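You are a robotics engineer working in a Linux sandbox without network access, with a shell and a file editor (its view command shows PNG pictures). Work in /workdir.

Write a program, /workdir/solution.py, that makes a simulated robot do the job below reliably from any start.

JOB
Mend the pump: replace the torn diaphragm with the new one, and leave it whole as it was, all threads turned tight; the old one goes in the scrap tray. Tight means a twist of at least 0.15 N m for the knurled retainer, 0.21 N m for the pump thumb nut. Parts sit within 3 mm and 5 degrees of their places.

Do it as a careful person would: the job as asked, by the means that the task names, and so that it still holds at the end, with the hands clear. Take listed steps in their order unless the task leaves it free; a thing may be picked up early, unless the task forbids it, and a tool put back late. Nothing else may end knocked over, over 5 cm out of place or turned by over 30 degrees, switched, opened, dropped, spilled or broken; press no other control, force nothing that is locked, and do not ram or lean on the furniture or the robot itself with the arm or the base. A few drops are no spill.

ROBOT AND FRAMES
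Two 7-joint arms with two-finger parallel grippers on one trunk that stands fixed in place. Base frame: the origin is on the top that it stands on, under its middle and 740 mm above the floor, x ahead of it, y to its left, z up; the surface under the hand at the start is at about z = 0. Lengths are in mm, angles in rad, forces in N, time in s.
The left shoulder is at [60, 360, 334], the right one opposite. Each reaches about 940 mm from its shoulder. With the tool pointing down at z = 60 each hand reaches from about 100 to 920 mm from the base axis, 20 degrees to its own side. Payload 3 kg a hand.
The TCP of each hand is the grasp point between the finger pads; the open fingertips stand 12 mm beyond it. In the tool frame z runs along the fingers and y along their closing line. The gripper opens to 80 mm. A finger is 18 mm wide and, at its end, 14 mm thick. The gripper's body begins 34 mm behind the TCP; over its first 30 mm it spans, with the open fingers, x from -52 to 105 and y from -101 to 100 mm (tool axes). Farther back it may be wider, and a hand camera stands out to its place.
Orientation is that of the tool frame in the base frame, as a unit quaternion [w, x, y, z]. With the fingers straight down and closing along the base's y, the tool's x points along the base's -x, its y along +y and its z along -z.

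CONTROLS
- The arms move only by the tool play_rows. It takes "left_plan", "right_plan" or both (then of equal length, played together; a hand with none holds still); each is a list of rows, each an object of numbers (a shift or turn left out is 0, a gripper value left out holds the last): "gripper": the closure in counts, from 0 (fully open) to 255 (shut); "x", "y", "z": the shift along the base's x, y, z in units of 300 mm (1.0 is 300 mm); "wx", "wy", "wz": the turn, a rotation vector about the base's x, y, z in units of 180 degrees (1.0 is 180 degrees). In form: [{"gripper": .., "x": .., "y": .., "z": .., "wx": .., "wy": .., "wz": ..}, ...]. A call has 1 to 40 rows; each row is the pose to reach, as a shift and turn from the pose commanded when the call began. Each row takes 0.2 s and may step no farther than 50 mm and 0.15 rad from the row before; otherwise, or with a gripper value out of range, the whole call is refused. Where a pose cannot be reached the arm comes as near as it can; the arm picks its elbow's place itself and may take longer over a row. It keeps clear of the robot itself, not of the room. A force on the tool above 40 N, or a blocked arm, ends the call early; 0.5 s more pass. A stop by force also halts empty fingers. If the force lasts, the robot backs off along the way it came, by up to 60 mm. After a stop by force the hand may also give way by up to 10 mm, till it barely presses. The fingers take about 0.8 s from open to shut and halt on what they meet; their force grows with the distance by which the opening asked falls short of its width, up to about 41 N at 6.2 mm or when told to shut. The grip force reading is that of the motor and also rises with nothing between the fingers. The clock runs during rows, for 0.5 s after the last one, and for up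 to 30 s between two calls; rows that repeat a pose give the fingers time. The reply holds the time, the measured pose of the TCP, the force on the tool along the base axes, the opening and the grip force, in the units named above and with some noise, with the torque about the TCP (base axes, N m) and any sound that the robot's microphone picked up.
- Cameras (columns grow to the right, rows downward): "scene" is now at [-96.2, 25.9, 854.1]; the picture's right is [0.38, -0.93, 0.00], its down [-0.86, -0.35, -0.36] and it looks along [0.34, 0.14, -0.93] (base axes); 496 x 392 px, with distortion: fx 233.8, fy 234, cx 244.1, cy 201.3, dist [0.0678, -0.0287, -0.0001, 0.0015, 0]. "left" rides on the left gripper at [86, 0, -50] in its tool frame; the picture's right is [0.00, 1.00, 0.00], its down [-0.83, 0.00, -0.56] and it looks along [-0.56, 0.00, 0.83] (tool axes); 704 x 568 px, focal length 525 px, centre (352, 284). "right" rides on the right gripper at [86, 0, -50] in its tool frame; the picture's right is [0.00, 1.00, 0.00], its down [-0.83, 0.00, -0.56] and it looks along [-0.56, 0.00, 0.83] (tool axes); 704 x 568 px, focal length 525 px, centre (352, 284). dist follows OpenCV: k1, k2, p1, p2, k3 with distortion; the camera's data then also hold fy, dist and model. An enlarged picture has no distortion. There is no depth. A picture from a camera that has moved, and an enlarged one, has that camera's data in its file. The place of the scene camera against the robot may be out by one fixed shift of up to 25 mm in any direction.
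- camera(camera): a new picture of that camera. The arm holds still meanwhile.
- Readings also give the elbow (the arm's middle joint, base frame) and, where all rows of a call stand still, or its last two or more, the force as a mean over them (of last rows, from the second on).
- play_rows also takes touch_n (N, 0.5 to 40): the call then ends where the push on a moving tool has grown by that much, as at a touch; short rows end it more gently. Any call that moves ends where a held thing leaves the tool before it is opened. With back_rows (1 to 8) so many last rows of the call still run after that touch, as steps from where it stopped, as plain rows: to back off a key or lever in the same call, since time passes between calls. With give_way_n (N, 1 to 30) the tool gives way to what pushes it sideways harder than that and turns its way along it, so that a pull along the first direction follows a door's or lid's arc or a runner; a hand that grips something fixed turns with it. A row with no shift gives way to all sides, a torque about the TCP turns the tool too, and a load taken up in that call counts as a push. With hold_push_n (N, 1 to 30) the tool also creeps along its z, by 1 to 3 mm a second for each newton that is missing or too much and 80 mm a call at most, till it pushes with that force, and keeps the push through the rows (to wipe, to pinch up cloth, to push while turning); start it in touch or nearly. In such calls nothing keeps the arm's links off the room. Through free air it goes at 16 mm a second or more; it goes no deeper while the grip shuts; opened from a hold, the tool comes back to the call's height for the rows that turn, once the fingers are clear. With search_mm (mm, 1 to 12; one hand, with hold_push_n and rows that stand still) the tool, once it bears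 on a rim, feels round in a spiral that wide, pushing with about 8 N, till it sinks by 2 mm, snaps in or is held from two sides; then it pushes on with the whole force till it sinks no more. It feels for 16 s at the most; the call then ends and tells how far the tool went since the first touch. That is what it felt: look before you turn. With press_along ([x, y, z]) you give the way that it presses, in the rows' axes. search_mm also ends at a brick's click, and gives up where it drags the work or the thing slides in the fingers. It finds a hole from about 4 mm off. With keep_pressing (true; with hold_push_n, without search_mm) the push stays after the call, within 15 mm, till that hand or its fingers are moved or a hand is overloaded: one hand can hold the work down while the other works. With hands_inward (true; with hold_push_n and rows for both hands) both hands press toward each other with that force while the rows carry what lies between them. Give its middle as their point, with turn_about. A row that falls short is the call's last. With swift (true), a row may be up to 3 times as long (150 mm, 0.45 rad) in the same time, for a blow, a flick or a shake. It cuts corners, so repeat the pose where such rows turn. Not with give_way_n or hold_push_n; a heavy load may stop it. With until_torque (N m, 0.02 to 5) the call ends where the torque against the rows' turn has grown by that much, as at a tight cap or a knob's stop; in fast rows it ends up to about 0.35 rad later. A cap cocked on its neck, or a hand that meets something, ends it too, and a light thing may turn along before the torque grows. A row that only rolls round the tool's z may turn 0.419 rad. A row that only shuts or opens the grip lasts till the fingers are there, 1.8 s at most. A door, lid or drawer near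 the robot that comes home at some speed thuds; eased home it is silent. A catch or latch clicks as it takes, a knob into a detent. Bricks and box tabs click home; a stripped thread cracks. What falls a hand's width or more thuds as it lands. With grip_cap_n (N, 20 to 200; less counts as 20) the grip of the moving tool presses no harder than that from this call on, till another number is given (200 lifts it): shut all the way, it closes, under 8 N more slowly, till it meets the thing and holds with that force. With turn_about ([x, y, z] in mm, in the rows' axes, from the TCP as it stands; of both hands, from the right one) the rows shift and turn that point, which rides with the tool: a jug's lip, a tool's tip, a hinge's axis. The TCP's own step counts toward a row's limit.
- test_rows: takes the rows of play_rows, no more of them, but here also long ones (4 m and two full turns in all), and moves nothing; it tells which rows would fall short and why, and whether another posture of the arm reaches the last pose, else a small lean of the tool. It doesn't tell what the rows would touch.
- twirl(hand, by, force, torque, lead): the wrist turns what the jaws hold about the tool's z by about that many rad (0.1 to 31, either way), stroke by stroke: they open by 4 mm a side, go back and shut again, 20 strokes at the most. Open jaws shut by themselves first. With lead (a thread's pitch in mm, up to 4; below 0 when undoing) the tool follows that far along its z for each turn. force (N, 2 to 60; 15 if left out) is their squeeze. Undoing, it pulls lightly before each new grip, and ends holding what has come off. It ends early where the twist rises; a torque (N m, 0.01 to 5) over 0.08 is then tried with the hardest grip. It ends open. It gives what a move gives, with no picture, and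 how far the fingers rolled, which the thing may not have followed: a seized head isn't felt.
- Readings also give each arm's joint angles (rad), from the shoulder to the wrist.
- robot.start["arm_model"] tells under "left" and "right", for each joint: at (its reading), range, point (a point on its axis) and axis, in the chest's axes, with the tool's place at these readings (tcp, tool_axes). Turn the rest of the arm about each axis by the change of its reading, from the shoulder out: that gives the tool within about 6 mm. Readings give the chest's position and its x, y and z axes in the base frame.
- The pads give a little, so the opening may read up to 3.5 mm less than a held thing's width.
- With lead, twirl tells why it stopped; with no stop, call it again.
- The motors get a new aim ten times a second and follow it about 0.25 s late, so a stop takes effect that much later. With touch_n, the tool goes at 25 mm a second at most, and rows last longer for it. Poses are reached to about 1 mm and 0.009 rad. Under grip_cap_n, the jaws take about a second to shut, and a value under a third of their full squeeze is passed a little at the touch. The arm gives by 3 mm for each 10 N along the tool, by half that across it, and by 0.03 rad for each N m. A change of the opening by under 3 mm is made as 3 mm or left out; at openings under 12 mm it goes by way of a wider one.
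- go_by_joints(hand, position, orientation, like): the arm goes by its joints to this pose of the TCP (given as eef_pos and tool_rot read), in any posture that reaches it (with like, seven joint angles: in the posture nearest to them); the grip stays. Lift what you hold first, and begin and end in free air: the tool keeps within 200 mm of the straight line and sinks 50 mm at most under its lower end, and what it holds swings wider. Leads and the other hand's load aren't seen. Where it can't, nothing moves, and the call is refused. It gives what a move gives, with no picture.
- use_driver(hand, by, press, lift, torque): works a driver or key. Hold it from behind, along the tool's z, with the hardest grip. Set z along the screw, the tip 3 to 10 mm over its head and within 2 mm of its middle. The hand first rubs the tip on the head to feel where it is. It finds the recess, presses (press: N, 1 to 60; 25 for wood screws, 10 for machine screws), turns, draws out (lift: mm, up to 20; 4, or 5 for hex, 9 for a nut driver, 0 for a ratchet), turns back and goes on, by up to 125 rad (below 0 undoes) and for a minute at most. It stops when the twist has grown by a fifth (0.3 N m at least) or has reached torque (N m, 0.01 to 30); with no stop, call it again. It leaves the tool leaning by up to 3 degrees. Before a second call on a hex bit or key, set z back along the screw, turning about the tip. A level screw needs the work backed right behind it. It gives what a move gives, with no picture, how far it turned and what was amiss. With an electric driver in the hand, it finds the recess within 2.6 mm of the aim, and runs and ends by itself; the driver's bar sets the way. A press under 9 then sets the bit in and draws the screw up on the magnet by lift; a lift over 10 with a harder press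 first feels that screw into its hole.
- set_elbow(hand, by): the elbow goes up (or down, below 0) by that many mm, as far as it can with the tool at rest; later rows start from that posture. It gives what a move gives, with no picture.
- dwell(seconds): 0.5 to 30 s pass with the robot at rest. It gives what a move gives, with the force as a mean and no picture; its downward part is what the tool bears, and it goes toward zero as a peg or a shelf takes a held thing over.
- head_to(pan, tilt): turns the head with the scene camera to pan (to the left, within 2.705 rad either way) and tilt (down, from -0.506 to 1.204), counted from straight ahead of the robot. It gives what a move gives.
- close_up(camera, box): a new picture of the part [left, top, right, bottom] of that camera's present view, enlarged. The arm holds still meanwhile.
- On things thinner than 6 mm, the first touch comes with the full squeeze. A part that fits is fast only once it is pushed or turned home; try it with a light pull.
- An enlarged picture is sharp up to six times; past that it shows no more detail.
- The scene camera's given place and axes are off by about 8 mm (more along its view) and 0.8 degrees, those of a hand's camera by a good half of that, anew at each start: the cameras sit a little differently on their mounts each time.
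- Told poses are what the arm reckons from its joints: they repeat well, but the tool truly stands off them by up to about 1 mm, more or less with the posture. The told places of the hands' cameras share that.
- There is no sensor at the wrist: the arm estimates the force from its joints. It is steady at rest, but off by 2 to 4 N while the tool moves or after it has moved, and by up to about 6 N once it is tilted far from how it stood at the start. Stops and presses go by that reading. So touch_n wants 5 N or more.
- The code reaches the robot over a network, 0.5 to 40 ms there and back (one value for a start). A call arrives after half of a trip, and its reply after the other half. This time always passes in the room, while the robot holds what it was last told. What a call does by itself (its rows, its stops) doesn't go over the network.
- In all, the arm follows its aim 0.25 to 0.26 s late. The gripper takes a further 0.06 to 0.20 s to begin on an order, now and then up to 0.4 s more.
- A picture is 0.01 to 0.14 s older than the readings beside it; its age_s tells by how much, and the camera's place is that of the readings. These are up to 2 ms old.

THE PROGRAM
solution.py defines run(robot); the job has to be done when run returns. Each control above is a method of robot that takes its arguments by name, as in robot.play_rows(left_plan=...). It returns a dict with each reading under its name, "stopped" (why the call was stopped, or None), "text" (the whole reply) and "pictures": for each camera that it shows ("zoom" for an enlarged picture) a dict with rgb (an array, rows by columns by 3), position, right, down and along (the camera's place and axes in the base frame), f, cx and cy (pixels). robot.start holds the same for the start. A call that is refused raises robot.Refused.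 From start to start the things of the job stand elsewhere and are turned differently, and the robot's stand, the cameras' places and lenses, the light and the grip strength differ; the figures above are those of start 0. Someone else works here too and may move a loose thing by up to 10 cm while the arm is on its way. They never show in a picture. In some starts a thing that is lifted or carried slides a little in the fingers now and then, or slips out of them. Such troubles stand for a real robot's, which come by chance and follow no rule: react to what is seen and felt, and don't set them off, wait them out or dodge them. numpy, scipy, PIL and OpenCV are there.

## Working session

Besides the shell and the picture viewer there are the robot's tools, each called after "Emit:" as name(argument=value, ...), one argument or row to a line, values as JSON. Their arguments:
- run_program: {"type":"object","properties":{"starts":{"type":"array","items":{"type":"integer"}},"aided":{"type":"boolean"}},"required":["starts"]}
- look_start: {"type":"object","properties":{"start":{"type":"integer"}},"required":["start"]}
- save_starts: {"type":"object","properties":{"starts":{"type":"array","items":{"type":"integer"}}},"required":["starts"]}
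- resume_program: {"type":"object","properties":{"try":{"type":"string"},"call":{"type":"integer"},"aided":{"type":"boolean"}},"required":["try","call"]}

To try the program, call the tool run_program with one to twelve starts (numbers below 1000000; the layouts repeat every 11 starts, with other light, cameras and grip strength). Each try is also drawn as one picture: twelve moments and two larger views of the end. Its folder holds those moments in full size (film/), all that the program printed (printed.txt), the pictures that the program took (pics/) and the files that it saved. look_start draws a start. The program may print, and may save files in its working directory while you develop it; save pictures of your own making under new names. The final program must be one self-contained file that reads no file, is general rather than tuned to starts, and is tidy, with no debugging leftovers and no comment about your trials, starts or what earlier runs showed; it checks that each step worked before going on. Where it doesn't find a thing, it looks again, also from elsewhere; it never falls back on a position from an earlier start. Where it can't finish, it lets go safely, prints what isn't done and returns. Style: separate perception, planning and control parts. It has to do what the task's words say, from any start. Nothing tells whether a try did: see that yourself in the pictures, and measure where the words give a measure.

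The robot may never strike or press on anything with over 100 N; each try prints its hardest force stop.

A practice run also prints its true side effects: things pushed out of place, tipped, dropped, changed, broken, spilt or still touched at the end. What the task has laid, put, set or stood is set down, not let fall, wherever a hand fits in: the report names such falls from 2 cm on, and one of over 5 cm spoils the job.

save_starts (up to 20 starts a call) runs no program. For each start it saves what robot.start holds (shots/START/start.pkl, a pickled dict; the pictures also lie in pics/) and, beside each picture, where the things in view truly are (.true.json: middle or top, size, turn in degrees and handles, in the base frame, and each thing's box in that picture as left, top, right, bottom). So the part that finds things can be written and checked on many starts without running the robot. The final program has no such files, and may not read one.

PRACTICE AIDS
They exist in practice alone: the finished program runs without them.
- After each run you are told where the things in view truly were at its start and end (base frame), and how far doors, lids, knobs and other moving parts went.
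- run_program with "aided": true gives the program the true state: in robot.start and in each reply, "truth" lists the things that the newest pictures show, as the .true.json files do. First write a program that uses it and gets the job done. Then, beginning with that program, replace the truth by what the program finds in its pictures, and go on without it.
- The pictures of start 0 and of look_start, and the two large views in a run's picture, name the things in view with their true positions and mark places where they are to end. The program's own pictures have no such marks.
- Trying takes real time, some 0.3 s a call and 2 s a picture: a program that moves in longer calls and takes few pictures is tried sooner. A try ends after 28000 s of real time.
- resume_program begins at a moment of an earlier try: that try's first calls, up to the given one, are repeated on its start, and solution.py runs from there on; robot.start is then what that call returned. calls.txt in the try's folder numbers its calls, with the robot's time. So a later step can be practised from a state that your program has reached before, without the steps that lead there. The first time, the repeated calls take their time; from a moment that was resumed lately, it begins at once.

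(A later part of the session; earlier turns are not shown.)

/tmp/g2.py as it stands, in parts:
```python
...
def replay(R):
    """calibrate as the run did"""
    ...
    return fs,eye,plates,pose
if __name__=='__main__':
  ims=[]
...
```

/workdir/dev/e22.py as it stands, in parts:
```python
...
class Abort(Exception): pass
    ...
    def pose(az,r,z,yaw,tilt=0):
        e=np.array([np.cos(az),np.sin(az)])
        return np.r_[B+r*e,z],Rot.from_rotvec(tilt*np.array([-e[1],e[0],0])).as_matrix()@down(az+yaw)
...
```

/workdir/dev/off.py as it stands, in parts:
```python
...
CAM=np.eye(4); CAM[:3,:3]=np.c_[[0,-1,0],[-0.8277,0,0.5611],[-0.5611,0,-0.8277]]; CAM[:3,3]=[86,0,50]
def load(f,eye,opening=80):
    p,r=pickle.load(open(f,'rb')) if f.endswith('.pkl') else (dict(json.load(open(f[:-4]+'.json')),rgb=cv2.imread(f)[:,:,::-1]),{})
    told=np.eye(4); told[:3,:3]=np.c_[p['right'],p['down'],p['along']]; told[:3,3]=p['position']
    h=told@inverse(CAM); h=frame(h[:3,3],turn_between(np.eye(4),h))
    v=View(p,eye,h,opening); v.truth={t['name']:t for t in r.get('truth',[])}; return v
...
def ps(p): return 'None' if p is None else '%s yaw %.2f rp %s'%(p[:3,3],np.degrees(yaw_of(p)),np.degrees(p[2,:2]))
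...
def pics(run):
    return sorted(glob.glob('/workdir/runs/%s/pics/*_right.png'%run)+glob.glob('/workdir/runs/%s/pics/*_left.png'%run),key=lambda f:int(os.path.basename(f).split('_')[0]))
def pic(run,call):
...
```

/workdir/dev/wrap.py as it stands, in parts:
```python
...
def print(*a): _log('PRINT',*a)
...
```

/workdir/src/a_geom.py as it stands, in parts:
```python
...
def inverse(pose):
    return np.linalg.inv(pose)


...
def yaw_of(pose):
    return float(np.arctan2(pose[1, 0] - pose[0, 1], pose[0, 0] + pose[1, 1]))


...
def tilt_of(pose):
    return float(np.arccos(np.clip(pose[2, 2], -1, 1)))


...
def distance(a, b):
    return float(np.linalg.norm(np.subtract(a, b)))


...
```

```bash
cd /workdir && cat /tmp/g1.py; python3 /tmp/g1.py 036_start100 2>&1 | tail -40; cat src/b_parts.py
```

```text
exec(open('/workdir/dev/off.py').read())
for R in ('036_start102','036_start106'):
    fs=pics(R); out=[]
    for i,f in enumerate(fs):
        j=json.load(open(f[:-4]+'.json')); told=np.eye(4); told[:3,:3]=np.c_[j['right'],j['down'],j['along']]; told[:3,3]=j['position']
        h=told@inverse(CAM); out.append('%d:%s[%.0f %.0f %.0f]'%(i,os.path.basename(f)[:3],*h[:3,3]))
    print(R,' '.join(out[:14]),'...',' '.join(out[52:80]))
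036_start102 0:000[477 77 406] 1:000[463 480 343] 2:005[469 -131 401] 3:009[342 -121 401] 4:012[293 170 401] 5:034[209 104 230] 6:038[210 103 230] 7:042[209 103 230] 8:050[228 68 227] 9:090[287 -101 96] 10:097[187 146 227] 11:132[351 -171 95] 12:139[207 106 205] 13:151[399 -131 94] ... 52:532[206 106 162] 53:541[397 -132 105] 54:547[207 106 192] 55:552[396 -131 106] 56:559[205 105 161] 57:569[397 -131 104] 58:575[206 105 193] 59:580[396 -131 105] 60:587[205 106 161] 61:596[397 -131 105] 62:603[206 106 193] 63:609[396 -131 105] 64:617[206 105 161] 65:626[398 -132 105] 66:633[207 105 193] 67:639[396 -131 105] 68:646[206 106 162] 69:652[207 107 113] 70:662[399 -129 104] 71:669[206 106 192] 72:675[398 -131 105] 73:682[206 106 161] 74:694[397 -131 105] 75:701[206 105 192] 76:706[396 -131 106] 77:713[206 106 163] 78:722[397 -132 106] 79:728[206 106 192]
036_start106 0:000[554 57 355] 1:000[383 551 389] 2:005[468 -131 400] 3:009[341 -121 401] 4:012[291 170 401] 5:037[213 105 230] 6:043[213 103 230] 7:049[212 103 230] 8:058[227 70 226] 9:096[279 -91 95] 10:103[195 153 226] 11:137[343 -162 95] 12:143[211 110 206] 13:157[399 -132 93] ... 52:539[208 109 161] 53:548[398 -132 105] 54:555[209 108 192] 55:561[397 -132 105] 56:569[209 109 161] 57:578[398 -132 105] 58:585[209 109 192] 59:591[397 -132 105] 60:598[209 110 161] 61:608[398 -132 105] 62:615[209 109 192] 63:621[397 -132 105] 64:628[209 108 161] 65:637[398 -132 105] 66:644[209 109 192] 67:650[397 -133 105] 68:658[209 109 161] 69:667[398 -132 104] 70:674[209 109 192] 71:680[398 -131 105] 72:687[209 109 161] 73:697[398 -132 105] 74:704[209 109 192] 75:709[397 -131 105] 76:716[208 109 161] 77:725[398 -132 105] 78:732[209 109 192] 79:737[397 -132 106]
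# --------------------------------------------------------------------------------------------
# The things of the job, each with its origin in the middle of its underside
# --------------------------------------------------------------------------------------------

@dataclass
class Solid:
    """An upright convex prism; without `edges` it only hides what lies behind it."""
    outline: np.ndarray
    foot: float
    top: float
    edges: bool = True

    def faces(self):
        sides = np.roll(self.outline, -1, 0) - self.outline
        normals = np.c_[sides[:, 1], -sides[:, 0], np.zeros(len(sides))]
        normals /= np.linalg.norm(normals, axis=1)[:, None]
        limits = np.r_[(normals[:, :2] * self.outline).sum(1), self.top, -self.foot]
        return np.vstack([normals, (0, 0, 1), (0, 0, -1)]), limits

    def corners(self):
        return np.vstack([lifted(self.outline, z) for z in (self.foot, self.top)])

    def gaps(self, points, up):
        """How far the points lie outside, at the least; faces that look away from `up` do not count."""
        normals, limits = self.faces()
        kept = normals @ up > -0.7
        return (points @ normals[kept].T - limits[kept]).max(-1)

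    def flanks(self, eye):
        """Points on the two upright lines at which the sides turn away from the eye."""
        normals, limits = self.faces()
        facing = (normals @ eye > limits)[:-2]
        sight = eye - self.corners().mean(0)
        count = int((self.top - self.foot) * np.hypot(*sight[:2]) / np.linalg.norm(sight) / 1.2)
        heights = np.linspace(self.foot, self.top, 2 * count + 1)[1::2]
        turning = self.outline[facing != np.roll(facing, 1)]
        return np.reshape([(x, y, z) for x, y in turning for z in heights], (-1, 3))

    def hides(self, points, eye):
        """Which points cannot be seen from the eye because this solid is in between."""
        normals, limits = self.faces()
        room = limits - 0.15 - points @ normals.T
        speed = (eye - points) @ normals.T
        when = room / np.where(np.abs(speed) < 1e-9, 1e-9, speed)
        enters = np.where(speed < 0, when, 0).max(1)
        leaves = np.where(speed >= 0, when, 1).min(1)
        return enters < leaves


class Shape:
    """Solids, and flat outlines on them, sampled as points along their edges.

    The top of the first solid is the face by whose outline and colour the shape is known.
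    """

    def __init__(self, solids, marks=()):
        self.solids, self.marks = list(solids), list(marks)
        lines = [(solid.outline, z) for solid in self.solids if solid.edges
                 for z in (solid.top, solid.foot)] + self.marks
        samples = [self._sample(outline, z) for outline, z in lines]
        self.points, self.tangents = (np.vstack(part) for part in zip(*samples))
        self.top = self.solids[0].top
        rim = samples[0][0]
        self.face = (0.8 * rim + 0.2 * rim.mean(0))[::max(1, len(rim) // 24)]
        self.core = self.face - (0, 0, (self.top - self.solids[0].foot) / 2)

    @staticmethod
    def _sample(outline, z, spacing=2.0):
        sides = np.roll(outline, -1, 0) - outline
        lengths = np.linalg.norm(sides, axis=1)
        count = int(np.clip(lengths.sum() / spacing, 20, 160))
        along = (np.arange(count) + 0.5) * lengths.sum() / count
        side = np.searchsorted(np.cumsum(lengths), along)
        tangents = sides[side] / lengths[side, None]
        points = outline[side] + tangents * (along - (np.cumsum(lengths) - lengths)[side])[:, None]
        return lifted(points, z), lifted(tangents, 0.0)

    @staticmethod
    def joined(members):
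        """One shape from several, each given with its shift and whether its edges count."""
        solids = [Solid(s.outline + shift[:2], s.foot + shift[2], s.top + shift[2], s.edges and edges)
                  for shape, shift, edges in members for s in shape.solids]
        marks = [(outline + shift[:2], z + shift[2])
                 for shape, shift, edges in members if edges for outline, z in shape.marks]
        return Shape(solids, marks)

    def shown(self, points, eye):
        return ~np.any([solid.hides(points, eye) for solid in self.solids], axis=0)

    def edges(self, eye):
        """Points on the edges and flanks that the eye sees, and their tangents."""
        points = np.vstack([self.points] + [solid.flanks(eye) for solid in self.solids if solid.edges])
        tangents = np.vstack([self.tangents] + [(0, 0, 1)] * (len(points) - len(self.points)))
        seen = self.shown(points, eye)
        return points[seen], tangents[seen]

    def gaps(self, points, up=(0, 0, 0)):
        return np.min([solid.gaps(points, up) for solid in self.solids], axis=0)


# Colours as ranges of log(red / green) and log(green / blue), counted from those of the table.
TABLE = ((-0.10, -0.16), (0.10, 0.16))
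GREY = ((-0.40, -0.55), (-0.09, -0.12))
BEIGE = ((-0.30, -0.32), (-0.07, 0.00))
BROWN = ((-0.17, -0.30), (0.20, 0.15))
BLUE = ((-3.0, -3.0), (-0.20, -0.46))
GREEN = ((-3.0, -0.20), (-0.40, 3.0))
RED = ((0.25, -3.0), (3.0, 0.10))

STUD_X, STUD_TOP, SCREW_TOP = 44.0, 142.0, 90.0
TRAY_FLOOR, BOARD_TOP, SPARE_HEIGHT = 4.0, 8.0, 20.0
FINGERTIP = 12.0


@dataclass(eq=False)
class Thing:
    """`period` is the turn after which it looks the same: 0 if it is round.

    A hollow thing has `walls`, which a hand has to keep clear of instead of its shape.
    """
    name: str
    shape: Shape
    colour: tuple
    period: float
    pose: np.ndarray = None
    walls: Shape = None

    def gaps(self, points, from_above=False):
        """How far the points lie outside; for what comes from above, all under the thing is inside."""
        up = from_above * self.pose[2, :3]
        return (self.walls or self.shape).gaps(carry(inverse(self.pose), points), up)

    def holds(self, point):
        return self.shape.gaps(carry(inverse(self.pose), point)) < 0

    def shows(self, points, eye):
        """Which points can be seen past this thing."""
        own = inverse(self.pose)
        return (self.walls or self.shape).shown(carry(own, points), carry(own, eye))


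@dataclass
class Thread:
    """Of its `length` in turns, the part is screwed on by `turns`.

    `sweep` is the turn that the hand has room for, `torque` what counts as tight (N m).
    """
    pitch: float
    length: float
    turns: float
    sweep: float
    torque: float


@dataclass(eq=False)
class Part(Thing):
    """A part of the pump.

    `seat` is its pose on the pump, turned as the hand has to hold it; `pin` is the height of
    the stud or screw that it goes over; `grip` is the TCP's height over its underside, and
    `lowest` the least height of the TCP at which the hand clears the pump.  A part may be laid
    on another one, its `stand`: that saves room, and the fingers get well round a thin part.
    It is `astray` if it lies where no hand of the robot has laid it, and `dropped` once it has
    slipped out of the fingers.  A plate's `badge` is a patch, beside the fingers, of a mark that
    only its upper face bears.
    """
    width: float = 0.0
    grip: float = 0.0
    seat: np.ndarray = None
    pin: float = STUD_TOP
    lowest: float = 99.0
    reversible: bool = True
    thread: Thread = None
    stand: Thing = None
    astray: bool = False
    dropped: bool = False
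    badge: np.ndarray = None

    @property
    def middle(self):
        return self.middle_at(self.pose)

    def middle_at(self, pose):
        return carry(pose, (0, 0, self.shape.top / 2))


def plate(width, height, marks=()):
    holes = [circle(4.5, x) for x in (-STUD_X, STUD_X)]
    return Shape([Solid(rounded(112, width, 12), 0, height)],
                 [(outline, height) for outline in holes + list(marks)])


def ring(radius, bore, height):
    return Shape([Solid(circle(radius), 0, height)], [(circle(bore), z) for z in (0, height)])


def walls_round(gap, length, width, height):
    """The solids of a block with a square gap through its middle."""
    x, y, inner = length / 2, width / 2, gap / 2
    sides = [box(-x, x, -y, -inner), box(-x, x, inner, y), box(-x, -inner, -y, y), box(inner, x, -y, y)]
    return [Solid(side, 0, height) for side in sides]


def make_nut(x):
    shape = Shape([Solid(circle(14.2), 6, 17), Solid(circle(8), 0, 6)], [(circle(4.2), z) for z in (0, 17)])
    return Part("thumb nut", shape, GREY, 0, width=28, grip=15, reversible=False,
                seat=level((x, 0), 131, 1.5), thread=Thread(1.25, 6.4, 6.4, 3.0, 0.21))


def make_plates():
    """The plates from the top one down."""
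    block = plate(50, 20)
    barbs = [(box(x - 3.3, x + 3.3, -45, -31), 10) for x in (-17.5, 17.5)]
    block = Shape(block.solids + [Solid(box(-23, 23, -45, -25), 5, 9.5, False)], block.marks + barbs)
    gasket = plate(56, 4, [circle(12, x) for x in (-17, 17)])
    valve = plate(48, 9, [circle(8, x) for x in (-17, 17)])
    chamber = plate(56, 16, [circle(19)])
    plates = [Part("pump head", block, BLUE, 2 * np.pi, width=50, grip=14, seat=level((0, 0), 111),
                   badge=patch(14, 27, -20, -16, 20)),
              Part("head gasket", gasket, GREEN, np.pi, width=55, grip=5, seat=level((0, 0), 107)),
              Part("valve plate", valve, BEIGE, np.pi, width=48, grip=13.3, seat=level((0, 0), 98),
                   badge=patch(18, 32, -3, 3, 9)),
              Part("chamber plate", chamber, GREY, np.pi, width=56, grip=17, seat=level((0, 0), 82),
                   walls=Shape(walls_round(36, 110, 56, 16)))]
    for stand, part in zip(plates, plates[1:]):
        part.stand = stand
    return plates


def make_retainer():
    return Part("retainer", ring(13.15, 3.2, 13), GREY, 0, width=26, grip=15,
                seat=level((0, 0), 82, 0.75), pin=SCREW_TOP, thread=Thread(0.8, 6.6, 6.6, 1.5, 0.15))


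def make_diaphragm(name, colour, stand):
    return Part(name, ring(26, 3.6, 4), colour, 0, width=50.5, grip=7,
                seat=level((0, 0), 78, 0.62), pin=SCREW_TOP, lowest=85, stand=stand)


def make_tray():
    walls = Shape([Solid(box(-65, 65, -65, 65), 0, TRAY_FLOOR)] + walls_round(122, 130, 130, 35))
    return Thing("scrap tray", Shape([Solid(rounded(130, 130, 10), 0, 35)]), RED, np.pi / 2, walls=walls)


class Pump(Thing):
    """The pump's body with the parts that are on it; x points from the stack to the motor."""
    BASE = box(-65, 155, -55, 55)
    SOLE = Shape([Solid(BASE, 0, 6)]).points[:160:2]
    TAIL = np.array([-61.0, 0.0, 0.0])
    MOTOR_GRIP, MOTOR_WIDTH = level((125, 0), 38), 54.6
    NOOKS = lifted([(0, 0), (100, 45), (100, -45), (95, 0), (10, 50), (10, -50), (-75, 0)], 0)
    BODY = Shape([Solid(BASE, 0, 6),
                  Solid(box(-58, 58, -32, 32), 6, 66, False),
                  Solid(circle(22), 66, 78),
                  Solid(circle(2.5, corners=12), 78, SCREW_TOP, False)]
                 + [Solid(box(58, 146, -y, y), 38 - z, 38 + z, False)
                    for y, z in ((27, 15), (22, 22), (15, 27))]
                 + [Solid(circle(4, x, corners=12), 66, STUD_TOP - 1, False)
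                    for x in (-STUD_X, STUD_X)],
                 [(circle(3.15, x), STUD_TOP) for x in (-STUD_X, STUD_X)])

    def __init__(self, parts):
        super().__init__("pump", self.BODY, GREY, 2 * np.pi)
        self.assemble(parts)

    def seat_of(self, part):
        return self.pose @ part.seat

    def without(self, part):
        return [other for other in self.parts if other is not part]

    def assemble(self, parts):
        self.parts = list(parts)
        plates = sorted((p for p in self.parts if p.period), key=lambda p: -p.seat[2, 3])
        rings = [part for part in self.parts if not part.period]
        self.colour = plates[0].colour if plates else (BLUE[0], GREY[1])
        members = [(part.shape, part.seat[:3, 3], part is plates[0]) for part in plates]
        members.append((self.BODY, np.zeros(3), True))
        members += [(part.shape, part.seat[:3, 3], True) for part in rings]
        self.shape = Shape.joined(members)
```

```bash
cd /workdir && cat > /tmp/g3.py <<'EOF'
exec(open('/tmp/g2.py').read().split("if __name__")[0])
import pickle
out=[]
for n in range(100,112):
    R='036_start%d'%n
    try: fs,eye,plates,pose=replay(R)
    except Exception as e: print(R,'replay failed',e); continue
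    if n==101: continue
    row=[]
    for i,f in enumerate(fs):
        if i<30 or not f.endswith('right.png'): continue
        j=json.load(open(f[:-4]+'.json')); told=np.eye(4); told[:3,:3]=np.c_[j['right'],j['down'],j['along']]; told[:3,3]=j['position']
        h=told@inverse(CAM)
        if distance(h[:2,3],pose[:2,3])<8 and h[2,3]<178: row.append((i,round(h[2,3],1)))
    print(R,ps(pose),eye.mount[:3,3],row)
    out.append((R,eye.mount,eye.table,eye.error,row))
pickle.dump(out,open('/tmp/inhand.pkl','wb'))
EOF
time python3 /tmp/g3.py
```

```text
036_start100 [217.23 110.1    0.  ] yaw -53.12 rp [0. 0.] [ 1.45  0.23 -3.99] [(32, np.float64(165.4)), (36, np.float64(173.5)), (37, np.float64(100.0)), (40, np.float64(169.3)), (41, np.float64(111.9)), (44, np.float64(160.8)), (45, np.float64(112.2)), (48, np.float64(171.3)), (49, np.float64(125.9))]
036_start102 [208.55 107.52   0.  ] yaw -62.63 rp [0. 0.] [ 4.06  2.11 -2.94] [(32, np.float64(165.2)), (36, np.float64(173.5)), (37, np.float64(99.1)), (40, np.float64(169.8)), (41, np.float64(111.8)), (44, np.float64(161.7)), (48, np.float64(161.2)), (52, np.float64(161.7)), (56, np.float64(161.3)), (60, np.float64(161.0)), (64, np.float64(160.6)), (68, np.float64(161.9)), (69, np.float64(112.6)), (73, np.float64(160.7)), (77, np.float64(162.5)), (81, np.float64(161.1)), (85, np.float64(161.9)), (89, np.float64(160.9)), (93, np.float64(161.9)), (97, np.float64(161.7)), (98, np.float64(112.4)), (102, np.float64(161.9)), (106, np.float64(161.5))]
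036_start103 [242.03 137.58   0.  ] yaw -69.78 rp [0. 0.] [ 2.68  1.99 -9.18] [(32, np.float64(165.7)), (38, np.float64(173.5)), (39, np.float64(99.8)), (42, np.float64(169.6)), (43, np.float64(111.3)), (46, np.float64(162.1)), (47, np.float64(112.9)), (50, np.float64(170.5)), (51, np.float64(125.3))]
036_start104 [262.99  43.9    0.  ] yaw -72.73 rp [0. 0.] [  0.92   3.31 -12.43] [(32, np.float64(165.1)), (36, np.float64(173.2)), (37, np.float64(99.3)), (40, np.float64(169.2)), (41, np.float64(111.4)), (44, np.float64(161.2)), (45, np.float64(111.8)), (48, np.float64(170.3)), (49, np.float64(124.7))]
036_start105 [211.43 105.7    0.  ] yaw -60.55 rp [0. 0.] [ 1.21 -0.31 10.17] [(46, np.float64(165.7)), (56, np.float64(165.6)), (60, np.float64(173.6)), (61, np.float64(99.4)), (64, np.float64(169.5)), (65, np.float64(112.1)), (68, np.float64(161.5)), (69, np.float64(114.0)), (72, np.float64(170.5)), (73, np.float64(125.5))]
036_start106 [211.51 112.18   0.  ] yaw -68.61 rp [0. 0.] [ 0.37  7.25 -2.73] [(32, np.float64(164.9)), (36, np.float64(173.4)), (37, np.float64(98.6)), (40, np.float64(169.3)), (41, np.float64(111.5)), (44, np.float64(162.0)), (48, np.float64(161.6)), (52, np.float64(160.7)), (56, np.float64(161.2)), (60, np.float64(161.2)), (64, np.float64(161.2)), (68, np.float64(161.3)), (72, np.float64(160.6)), (76, np.float64(160.6)), (80, np.float64(161.8)), (84, np.float64(161.5)), (88, np.float64(161.3)), (92, np.float64(160.7)), (93, np.float64(113.3)), (96, np.float64(169.5)), (97, np.float64(124.2))]
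036_start107 [228.8  122.95   0.  ] yaw -82.89 rp [0. 0.] [ 4.45 -3.76  3.95] [(32, np.float64(165.6)), (54, np.float64(173.3)), (55, np.float64(99.4)), (58, np.float64(170.1)), (59, np.float64(112.0)), (62, np.float64(161.1)), (63, np.float64(112.2)), (66, np.float64(171.3)), (67, np.float64(125.9))]
036_start108 [231.87 134.37   0.  ] yaw -92.90 rp [0. 0.] [0.42 1.26 3.07] [(32, np.float64(165.5)), (36, np.float64(173.2)), (37, np.float64(99.1)), (40, np.float64(170.5)), (41, np.float64(112.2)), (44, np.float64(161.5)), (45, np.float64(112.5)), (48, np.float64(170.4)), (49, np.float64(125.6))]
036_start109 [226.97 124.44   0.  ] yaw -86.78 rp [0. 0.] [-2.76  3.82 -8.29] [(32, np.float64(165.3)), (36, np.float64(173.8)), (37, np.float64(99.6)), (40, np.float64(169.8)), (41, np.float64(111.6)), (44, np.float64(161.5)), (45, np.float64(112.5)), (48, np.float64(169.9)), (49, np.float64(125.2))]
036_start110 [248.93 156.97   0.  ] yaw -80.25 rp [0. 0.] [-1.47  3.03  0.65] [(34, np.float64(165.7)), (38, np.float64(174.0)), (39, np.float64(99.6)), (42, np.float64(169.4)), (43, np.float64(111.3)), (46, np.float64(162.1)), (47, np.float64(112.7)), (62, np.float64(171.0)), (63, np.float64(125.6))]
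036_start111 [217.71 109.5    0.  ] yaw -53.30 rp [0. 0.] [-0.77  0.62 -4.82] [(32, np.float64(165.9)), (42, np.float64(173.8)), (43, np.float64(99.4)), (46, np.float64(170.5)), (47, np.float64(112.4)), (50, np.float64(161.8)), (51, np.float64(112.8)), (54, np.float64(169.6)), (55, np.float64(125.0))]
real	2m42.561s
user	2m42.227s
sys	0m0.208s
```

View /workdir/runs/036_start101/film.png

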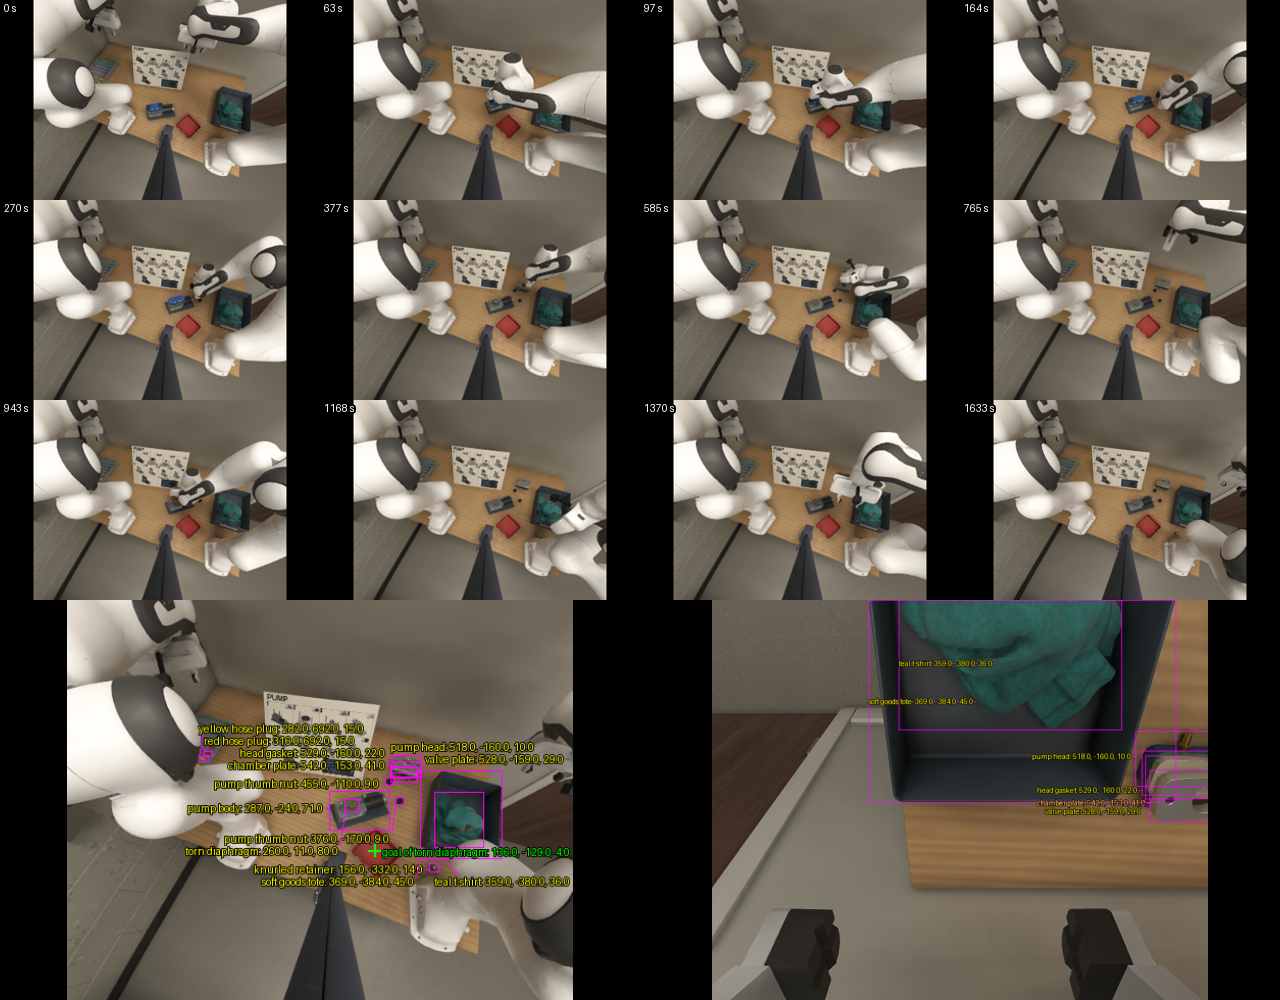

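```bash
cd /workdir && sed -n 1,6p runs/036_start101/calls.txt | cut -c1-250; cat > /tmp/g4.py <<'EOF'
exec(open('/workdir/dev/off.py').read())
R=sys.argv[1]
fs=pics(R); out=[]
for i,f in enumerate(fs):
    j=json.load(open(f[:-4]+'.json')); told=np.eye(4); told[:3,:3]=np.c_[j['right'],j['down'],j['along']]; told[:3,3]=j['position']
    h=told@inverse(CAM); out.append('%d:%s[%.0f %.0f %.0f t%.0f y%.0f]'%(i,os.path.basename(f).split('_')[0],*h[:3,3],np.degrees(tilt_of(h)),np.degrees(yaw_of(h))))
print(' '.join(out[int(sys.argv[2]):int(sys.argv[3])]))
EOF
python3 /tmp/g4.py 036_start101 15 110; cat src/e_control.py
```

```text
1 0.1 s test_rows
2 2.2 s play_rows
3 2.3 s test_rows
4 4.2 s play_rows
5 4.3 s camera
6 4.3 s test_rows
15:175[506 -170 105 t0 y-90] 16:180[263 8 191 t0 y-53] 17:193[507 -170 118 t0 y-90] 18:199[263 9 180 t0 y-52] 19:212[508 -168 130 t0 y-90] 20:219[263 9 179 t0 y-10] 21:266[262 9 179 t0 y-10] 22:272[176 -134 356 t34 y-180] 23:275[304 10 356 t34 y180] 24:279[281 48 301 t34 y-118] 25:284[302 -30 297 t6 y-44] 26:289[205 23 297 t5 y167] 27:294[259 34 289 t34 y-93] 28:298[311 -27 285 t6 y-19] 29:304[201 -21 285 t6 y-168] 30:352[262 9 180 t0 y-10] 31:356[181 -131 356 t34 y-180] 32:359[464 -75 356 t34 y-180] 33:362[527 -130 213 t6 y-73] 34:365[566 -91 214 t6 y-16] 35:369[543 -104 217 t34 y138] 36:374[578 -171 213 t6 y-80] 37:377[517 -140 213 t6 y-154] 38:380[621 -136 213 t6 y-22] 39:383[576 -205 213 t5 y-57] 40:387[493 -132 213 t5 y154] 41:391[601 -157 213 t6 y1] 42:394[474 -167 226 t6 y-73] 43:399[408 -143 225 t6 y-148] 44:403[513 -129 225 t6 y-16] 45:407[473 -123 237 t6 y129] 46:411[561 -192 237 t6 y-25] 47:414[527 -113 237 t6 y72] 48:422[508 -84 358 t26 y-103] 49:426[538 -157 213 t5 y122] 50:430[619 -235 213 t6 y-31] 51:434[593 -153 213 t5 y65] 52:440[569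 -224 358 t26 y-103] 53:446[388 -92 214 t6 y-59] 54:452[307 -16 213 t5 y153] 55:457[388 -12 372 t34 y-133] 56:463[313 -26 217 t34 y-33] 57:468[362 -8 372 t34 y-107] 58:473[460 -120 351 t6 y-32] 59:479[450 -248 217 t34 y-95] 60:484[488 -284 372 t34 y-170] 61:488[433 -422 349 t6 y-95] 62:492[427 -247 216 t34 y-69] 63:497[478 -262 372 t34 y-143] 64:501[490 -410 350 t6 y-69] 65:505[415 -149 229 t34 y-149] 66:510[336 -132 225 t6 y136] 67:516[389 -115 225 t6 y79] 68:522[348 -34 277 t34 y-131] 69:527[351 -114 273 t6 y-57] 70:532[268 -41 274 t5 y155] 71:547[262 9 179 t0 y-10] 72:551[181 -131 356 t34 y-180] 73:554[385 -20 356 t34 y-180] 74:558[289 3 214 t6 y156] 75:564[316 15 217 t34 y-55] 76:568[369 13 372 t34 y-129] 77:573[302 19 214 t6 y125] 78:580[297 -7 217 t34 y-29] 79:585[345 14 372 t34 y-103] 80:589[231 -244 217 t34 y-83] 81:592[277 -270 372 t34 y-157] 82:596[253 -417 349 t6 y-83] 83:600[260 -263 372 t34 y-133] 84:604[298 -406 350 t6 y-58] 85:623[361 -297 350 t5 y-1] 86:626[388 -91 214 t6 y-58] 87:632[307 -16 213 t5 y153] 88:637[387 -11 372 t34 y-133] 89:642[364 -58 267 t6 y-27] 90:648[256 -35 268 t6 y-176] 91:651[301 -88 268 t6 y-102] 92:654[347 -33 277 t34 y-131] 93:657[351 -114 273 t6 y-57] 94:662[268 -41 274 t5 y154] 95:665[444 -161 356 t34 y180] 96:669[252 49 213 t6 y163] 97:672[291 87 214 t6 y106] 98:676[278 64 217 t34 y-47] 99:683[255 78 213 t5 y133] 100:689[254 51 217 t34 y-20] 101:694[299 80 372 t34 y-95] 102:698[236 -310 372 t34 y-164] 103:701[197 -453 350 t6 y-89] 104:707[126 -211 350 t6 y122] 105:713[190 -305 372 t34 y-138] 106:716[215 -452 349 t6 y-64] 107:736[287 -349 350 t6 y-7] 108:812[261 9 180 t0 y-10] 109:818[181 -130 356 t34 y-180]
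# --------------------------------------------------------------------------------------------
# Control
# --------------------------------------------------------------------------------------------

class Arm:
    """An arm with its hand and camera.

    `pose` is the hand's pose as measured, `aim` as commanded; `hold` is the pose of the `held`
    part in the hand's frame.
    """
    TOOL = frame(rotation=(np.pi, 0, 0))
    SQUEEZE = 8.0
    MIDDLE_ROLL = -0.785
    PLAIN = np.array([0.6, -0.1, 0, 2.0, 0, 1.24, MIDDLE_ROLL])
    STRETCHED = np.array([-0.9, -0.25, 0, 2.77, 0, 0.62, 0])
    FOLDED = np.array([-1.45, 0.2, 0.7, 2.63, 2.72, -0.38, 0.5])

    def __init__(self, robot, side):
        self.robot, self.side, self.base = robot, side, BASES[side]
        self.model, self.chest = robot.start["arm_model"][side], robot.start["chest position"]
        self.eye = Eye()
        self.held = self.hold = None
        self.sign = 1 if side == "right" else -1
        self.folding, self.opening_asked = 0.0, 80.0
        self._read(robot.start)
        self.aim = self.pose

    def _read(self, reply):
        tool = Rotation.from_quat(np.roll(reply[f"{self.side}_tool_rot"], -1))
        self.pose = frame(reply[f"{self.side}_eef_pos"], tool.as_rotvec()) @ self.TOOL
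        self.clock, self.opening = reply["t"], reply[f"{self.side}_opening"]
        self.twist = reply[f"{self.side}_torque"][2]
        _, _, self.swivel, _, self.wring, _, self.roll = reply[f"{self.side}_joint angles"]

    def _order(self, control, **arguments):
        """Call a control that moves the arm; gives why it ended early, or None."""
        try:
            reply = control(**arguments)
        except self.robot.Refused as refusal:
            raise Unreachable(f"the robot refused: {refusal}") from refusal
        self._read(reply)
        return reply["stopped"] or ("out of reach" if "out of reach" in reply["text"] else None)

    def _rows(self, steps):
        rows, row, turn = [], {}, np.zeros(3)
        for step in steps:
            if np.isscalar(step):
                self.opening_asked = step
                row = dict(row, gripper=float(np.clip(255 * (1 - step / 80), 0, 255)))
            else:
                shift, turn = step[:3, 3] - self.aim[:3, 3], turn_between(self.aim, step, near=turn)
                row = dict(zip(("x", "y", "z", "wx", "wy", "wz"),
                               np.r_[shift / 300, turn / np.pi].tolist()))
            rows.append(row)
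        return {f"{self.side}_plan": rows}

    def _check_hold(self):
        if self.held and self.opening < self.opening_asked + self.SQUEEZE / 2:
            part, self.held = self.held, None
            part.pose, part.dropped = level(place_of(self.pose), 0, yaw_of(self.pose @ self.hold)), True
            raise Trouble(f"the {part.name} slipped out of the fingers")

    def look(self):
        picture = self.robot.camera(camera=self.side)["pictures"][self.side]
        return View(picture, self.eye, self.pose, self.opening)

    def play(self, steps, **options):
        """Play steps, each a pose or an opening; tells whether a stop asked for ended them."""
        end = ([self.aim] + [step for step in steps if not np.isscalar(step)])[-1]
        stop = self._order(self.robot.play_rows, **self._rows(steps), **options)
        if stop:
            end = at_height(end, self.pose[2, 3]) if "row's line" in stop else self.pose
        self.aim = end
        self._check_hold()
        if stop and "asked" not in stop:
            raise Trouble(f"the {self.side} arm did not get there: {stop}")
        return bool(stop)

    def path_through(self, poses, step=45.0, turn_step=0.14):
        """Small steps from the aim on through some poses, turning the way that the wrist can."""
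        path, start, spare = [], self.aim, self.sign * (self.roll - self.MIDDLE_ROLL)
        for end in poses:
            spare += wrapped(bearing(place_of(end) - self.base) - bearing(place_of(start) - self.base))
            turn = wrapped(yaw_of(end) - yaw_of(start), spare)
            spare -= turn
            shift, lean = end[:3, 3] - start[:3, 3], lean_of(start)
            tip = lean_of(end) - lean
            stride = step if end[2, 3] > TRAVEL - 1 else min(step, 20.0)
            count = int(np.ceil(max(np.linalg.norm(shift) / stride, 1e-6,
                                    (abs(turn) + np.linalg.norm(tip)) / turn_step)))
            path += [turned(frame(start[:3, 3] + k * shift, lean + k * tip), yaw_of(start) + k * turn)
                     for k in np.arange(1, count + 1) / count]
            start = end
        return path

    def reaches(self, poses):
        rows = self._rows(self.path_through(poses, 120.0, 0.6))
        try:
            return "every row is in reach" in self.robot.test_rows(**rows)["text"]
        except self.robot.Refused:
            return False

    def move(self, poses, step=45.0):
        path = self.path_through(poses, step) + [poses[-1]]
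        for first in range(0, len(path), 21):
            self.play(path[first:first + 21])

    def rise(self, height):
        """Go up to a height, and away from the base if the arm has no room to go straight."""
        goal = at_height(self.aim, height)
        if not self.held and not self.reaches([raised(self.aim, 15)]):
            goal = shifted(goal, (*(60 * heading(bearing(place_of(goal) - self.base))), 0))
        self.move([goal], 15.0)

    def settle(self):
        """In free air, take a share of what is between aim and pose for an error of the aim."""
        error = inverse(self.aim) @ self.pose
        self.aim = self.aim @ frame(0.25 * error[:3, 3], turn_between(np.eye(4), error) * (0.25, 0.25, 0.6))

    def _yields(self, by):
        """Push down or pull up lightly; tells whether the hand went along."""
        start = self.pose[2, 3]
        self.play([at_height(self.aim, start + by)])
        return (self.pose[2, 3] - start) / by > 0.5

    def pulls_free(self):
        return self._yields(3.0)

    def lower(self, goal, touch=7.0):
        """Go down gently, as far as to a pose at the most; tells whether something bears the hand."""
        while self.aim[2, 3] > goal[2, 3] + 0.01:
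            if self.play(self.path_through([goal], 2.0)[:40], touch_n=touch) and not self._yields(-2.0):
                return True
        return self.pose[2, 3] - self.aim[2, 3] > 1.5

    def rub(self, radius):
        """Circle and twist a little, so that a part that bears on a pin's tip finds its way on."""
        centre = self.aim
        self.play([shifted(centre, (x, y, 0)) for x, y in circle(radius, corners=8)[np.r_[0:8, 0]]]
                  + [turned(centre, turn) for turn in (0.015, 0.015, -0.015, -0.015, 0)])

    def descend(self, grip, gently=30.0, spare=1.5):
        """Bring the open fingers round a thing, feeling the last part of the way.

        They may end `spare` mm short.
        """
        self.move([hovering(grip, gently)])
        if self.lower(grip, touch=9.0):
            if self.pose[2, 3] > grip[2, 3] + spare:
                self.move([hovering(self.aim, 15)])
                raise Trouble("the fingers met something on their way down")
            self.play([at_height(self.aim, self.pose[2, 3] + 0.5)])

    def expect_width(self, least, most=None):
        if not least - 2.5 < self.opening < (most or least) + 2.5:
            raise Trouble(f"the fingers shut to {self.opening:.0f} mm, not {least:.0f} mm")

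    def grasp(self, least, most=None):
        self.play([least - self.SQUEEZE])
        self.expect_width(least, most)

    def is_square_to(self, part):
        return abs(self.pose[:3, 1] @ part.pose[:3, 2]) < 0.1

    def take(self, part):
        """Note that the fingers hold a part; they have drawn it to the middle between them."""
        hold = inverse(self.pose) @ part.pose
        if self.is_square_to(part):
            lean = pitch_of(hold) if tilt_of(hold) > 0.04 else 0.0
            backward = part.period > 0 and hold[0, 0] < 0
            hold = turned(frame(hold[:3, 3] * (1, 0, 1), (0, lean, 0)), np.pi * backward)
        self.held, self.hold = part, hold

    def release(self, opening):
        self.held = None
        self.play([at_height(self.aim, self.pose[2, 3]), opening])

    def raise_elbow(self, by):
        self._order(self.robot.set_elbow, hand=self.side, by=by)

    def pose_at(self, joints):
        """The hand's pose at some joint angles."""
        model, pose = self.model, frame(self.chest)
        for point, axis, angle in zip(model["point"], model["axis"], joints - model["at"]):
            pose = pose @ frame(point, np.multiply(axis, angle)) @ frame(np.negative(point))
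        axes = Rotation.from_matrix(np.transpose(model["tool_axes"]))
        return pose @ frame(model["tcp"], axes.as_rotvec()) @ self.TOOL

    def take_posture(self, joints):
        tool = self.pose_at(joints) @ self.TOOL
        turn = np.roll(Rotation.from_matrix(tool[:3, :3]).as_quat(), 1)
        stop = self._order(self.robot.go_by_joints, hand=self.side, like=joints.tolist(),
                           position=tool[:3, 3].tolist(), orientation=turn.tolist())
        self.aim = self.pose
        self._check_hold()
        if stop:
            raise Trouble(f"the {self.side} arm did not change its posture: {stop}")

    def straighten(self):
        """Bring back an elbow that has wandered to one side."""
        if not self.held and 0.35 < abs(self.swivel) < 1.5:
            self.raise_elbow(150)

    def unwind(self):
        """Get out of a contorted posture, high over the table."""
        if abs(self.swivel) > 1.6 or abs(self.wring) > 1.9:
            joints = self.PLAIN * (self.sign, 1, 1, 1, 1, 1, 1)
            plain = self.pose_at(joints)
            up = at_height(self.aim, plain[2, 3])
            way = next(filter(self.reaches, ([up, plain], [up], [at_height(up, OVERHEAD - 20)])), None)
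            if way:
                self.move(way)
                with suppress(Unreachable):
                    self.take_posture(joints)

    def fold(self, shares):
        """Go by shares of the way to a posture with the wrist turned over, for things close by."""
        for self.folding in shares:
            self.take_posture(self.STRETCHED + self.folding * (self.FOLDED - self.STRETCHED))


class Spanner:
    """Turns a part on its thread, stroke by stroke, with the hand of an arm."""

    def __init__(self, arm, part, seat):
        self.arm, self.part, self.thread, self.seat = arm, part, part.thread, seat

    def _grip(self, turn):
        """The hand's pose on the part as it now stands, turned from where doing up begins."""
        rise = self.thread.pitch * np.clip(self.thread.length - self.thread.turns, 0, self.thread.length)
        height = max(self.part.lowest, self.seat[2, 3] + rise + self.part.grip)
        return at_height(turned(self.seat, turn), height)

    def _roll(self, start, by, lead=True, step=0.38):
        count = int(np.ceil(abs(by) / step + 1e-6))
        rise = lead * self.thread.pitch / (2 * np.pi)
        return [raised(turned(start, turn), rise * turn) for turn in by * np.arange(1, count + 1) / count]

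    def _reach_round(self, grip):
        """Steps that let go of the part and bring the open fingers to another grip."""
        arm = self.arm
        turn = wrapped(yaw_of(grip) - yaw_of(arm.aim))
        start = turned(grip, -turn)
        return ([at_height(arm.aim, arm.pose[2, 3]), self.part.width + 10, start]
                + self._roll(start, turn, lead=False) + [grip])

    def _follow(self, stroke):
        """Correct the seat by how the arm has given way in a stroke; the pump may creep."""
        x, y, _ = carry(inverse(self.arm.aim), self.arm.pose[:3, 3])
        error = self.arm.aim[:3, :2] @ ((x - y * np.sin(stroke)) / (1 - np.cos(stroke)), y)
        self.seat = shifted(self.seat, 0.4 * error)

    def _stroke(self, start, by, step=0.38, **limit):
        """Take a new grip and turn the part; gives how far the hand turned."""
        arm, grip = self.arm, self._grip(start)
        steps = self._reach_round(grip) + [self.part.width - arm.SQUEEZE]
        if limit:
            arm.play(steps)
            steps = []
        if not arm.play(steps + self._roll(grip, by, step=step), **limit) and abs(by) > 1:
            self._follow(by)
        arm.expect_width(self.part.width)
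        self.thread.turns = float(np.clip(self.thread.turns - by / (2 * np.pi), 0, self.thread.length))
        return angle_between(grip, arm.pose)

    def undo(self):
        """Unscrew the part; the hand ends holding it, just off the thread."""
        thread = self.thread
        for _ in range(int((thread.turns + 4) * 2 * np.pi / thread.sweep)):
            self._stroke(-thread.sweep, thread.sweep)
            if thread.turns < 1.2 and self.arm.pulls_free():
                thread.turns = 0.0
                return
        raise Trouble(f"the {self.part.name} does not come off")

    def start(self, entry):
        """Set the held part on the tip of its thread and turn it; tells whether it has taken."""
        arm, thread = self.arm, self.thread
        arm.move([raised(entry, 12)])
        if not arm.lower(raised(entry, -7)):
            raise Trouble(f"the {self.part.name} did not meet its thread")
        arm.rub(1.3)
        arm.lower(raised(entry, -7))
        arm.play(self._roll(arm.aim, -thread.sweep))
        if arm.pulls_free():
            arm.move([raised(arm.aim, 9)])
            return False
        thread.turns = thread.sweep / (2 * np.pi)
        return True

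    def do_up(self):
        """Screw the part down till three strokes running stop at once, on more than the twist asked.

        The wrist springs back from such a stop, so a last stroke runs on till the fingers slip.
        """
        thread, start, stops = self.thread, 0.75 - self.thread.sweep / 2, 0
        while thread.turns < thread.length - 1:
            self._stroke(0, -thread.sweep)
        for margin in np.linspace(0.14, 0.02, 25):
            turn = self._stroke(start, -1.5, until_torque=thread.torque + margin)
            stops = stops + 1 if turn < 0.5 else 0
            if stops == 3:
                self._stroke(start, -0.8, step=0.15)
                return self.arm.release(self.part.width + 10)
        raise Trouble(f"the {self.part.name} does not get tight")


def slip_on(arm, entry):
    """Lower the held part over the tips of its pins; tells whether it went."""
    arm.move([raised(entry, 12)])
    if arm.lower(raised(entry, -4)):
        arm.rub(1.0)
        if arm.lower(raised(entry, -4)):
            arm.move([raised(entry, 14)])
            return False
    return True


def wheel_pump(arm, pump, moves):
    """Lift the pump's end by the motor, which the fingers hold, and move it like a barrow."""
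    path = wheeling_path(pump.pose, moves)
    hands = [raised(pose @ Pump.MOTOR_GRIP, 12) for pose in path]
    try:
        arm.move(hands[:1], 4.0)
        arm.move(hands[1:])
        arm.expect_width(Pump.MOTOR_WIDTH)
    finally:
        arm.move([at_height(arm.aim, Pump.MOTOR_GRIP[2, 3])], 4.0)
        arm.release(80)
        pump.pose = at_height(arm.aim @ inverse(Pump.MOTOR_GRIP), 0)
```

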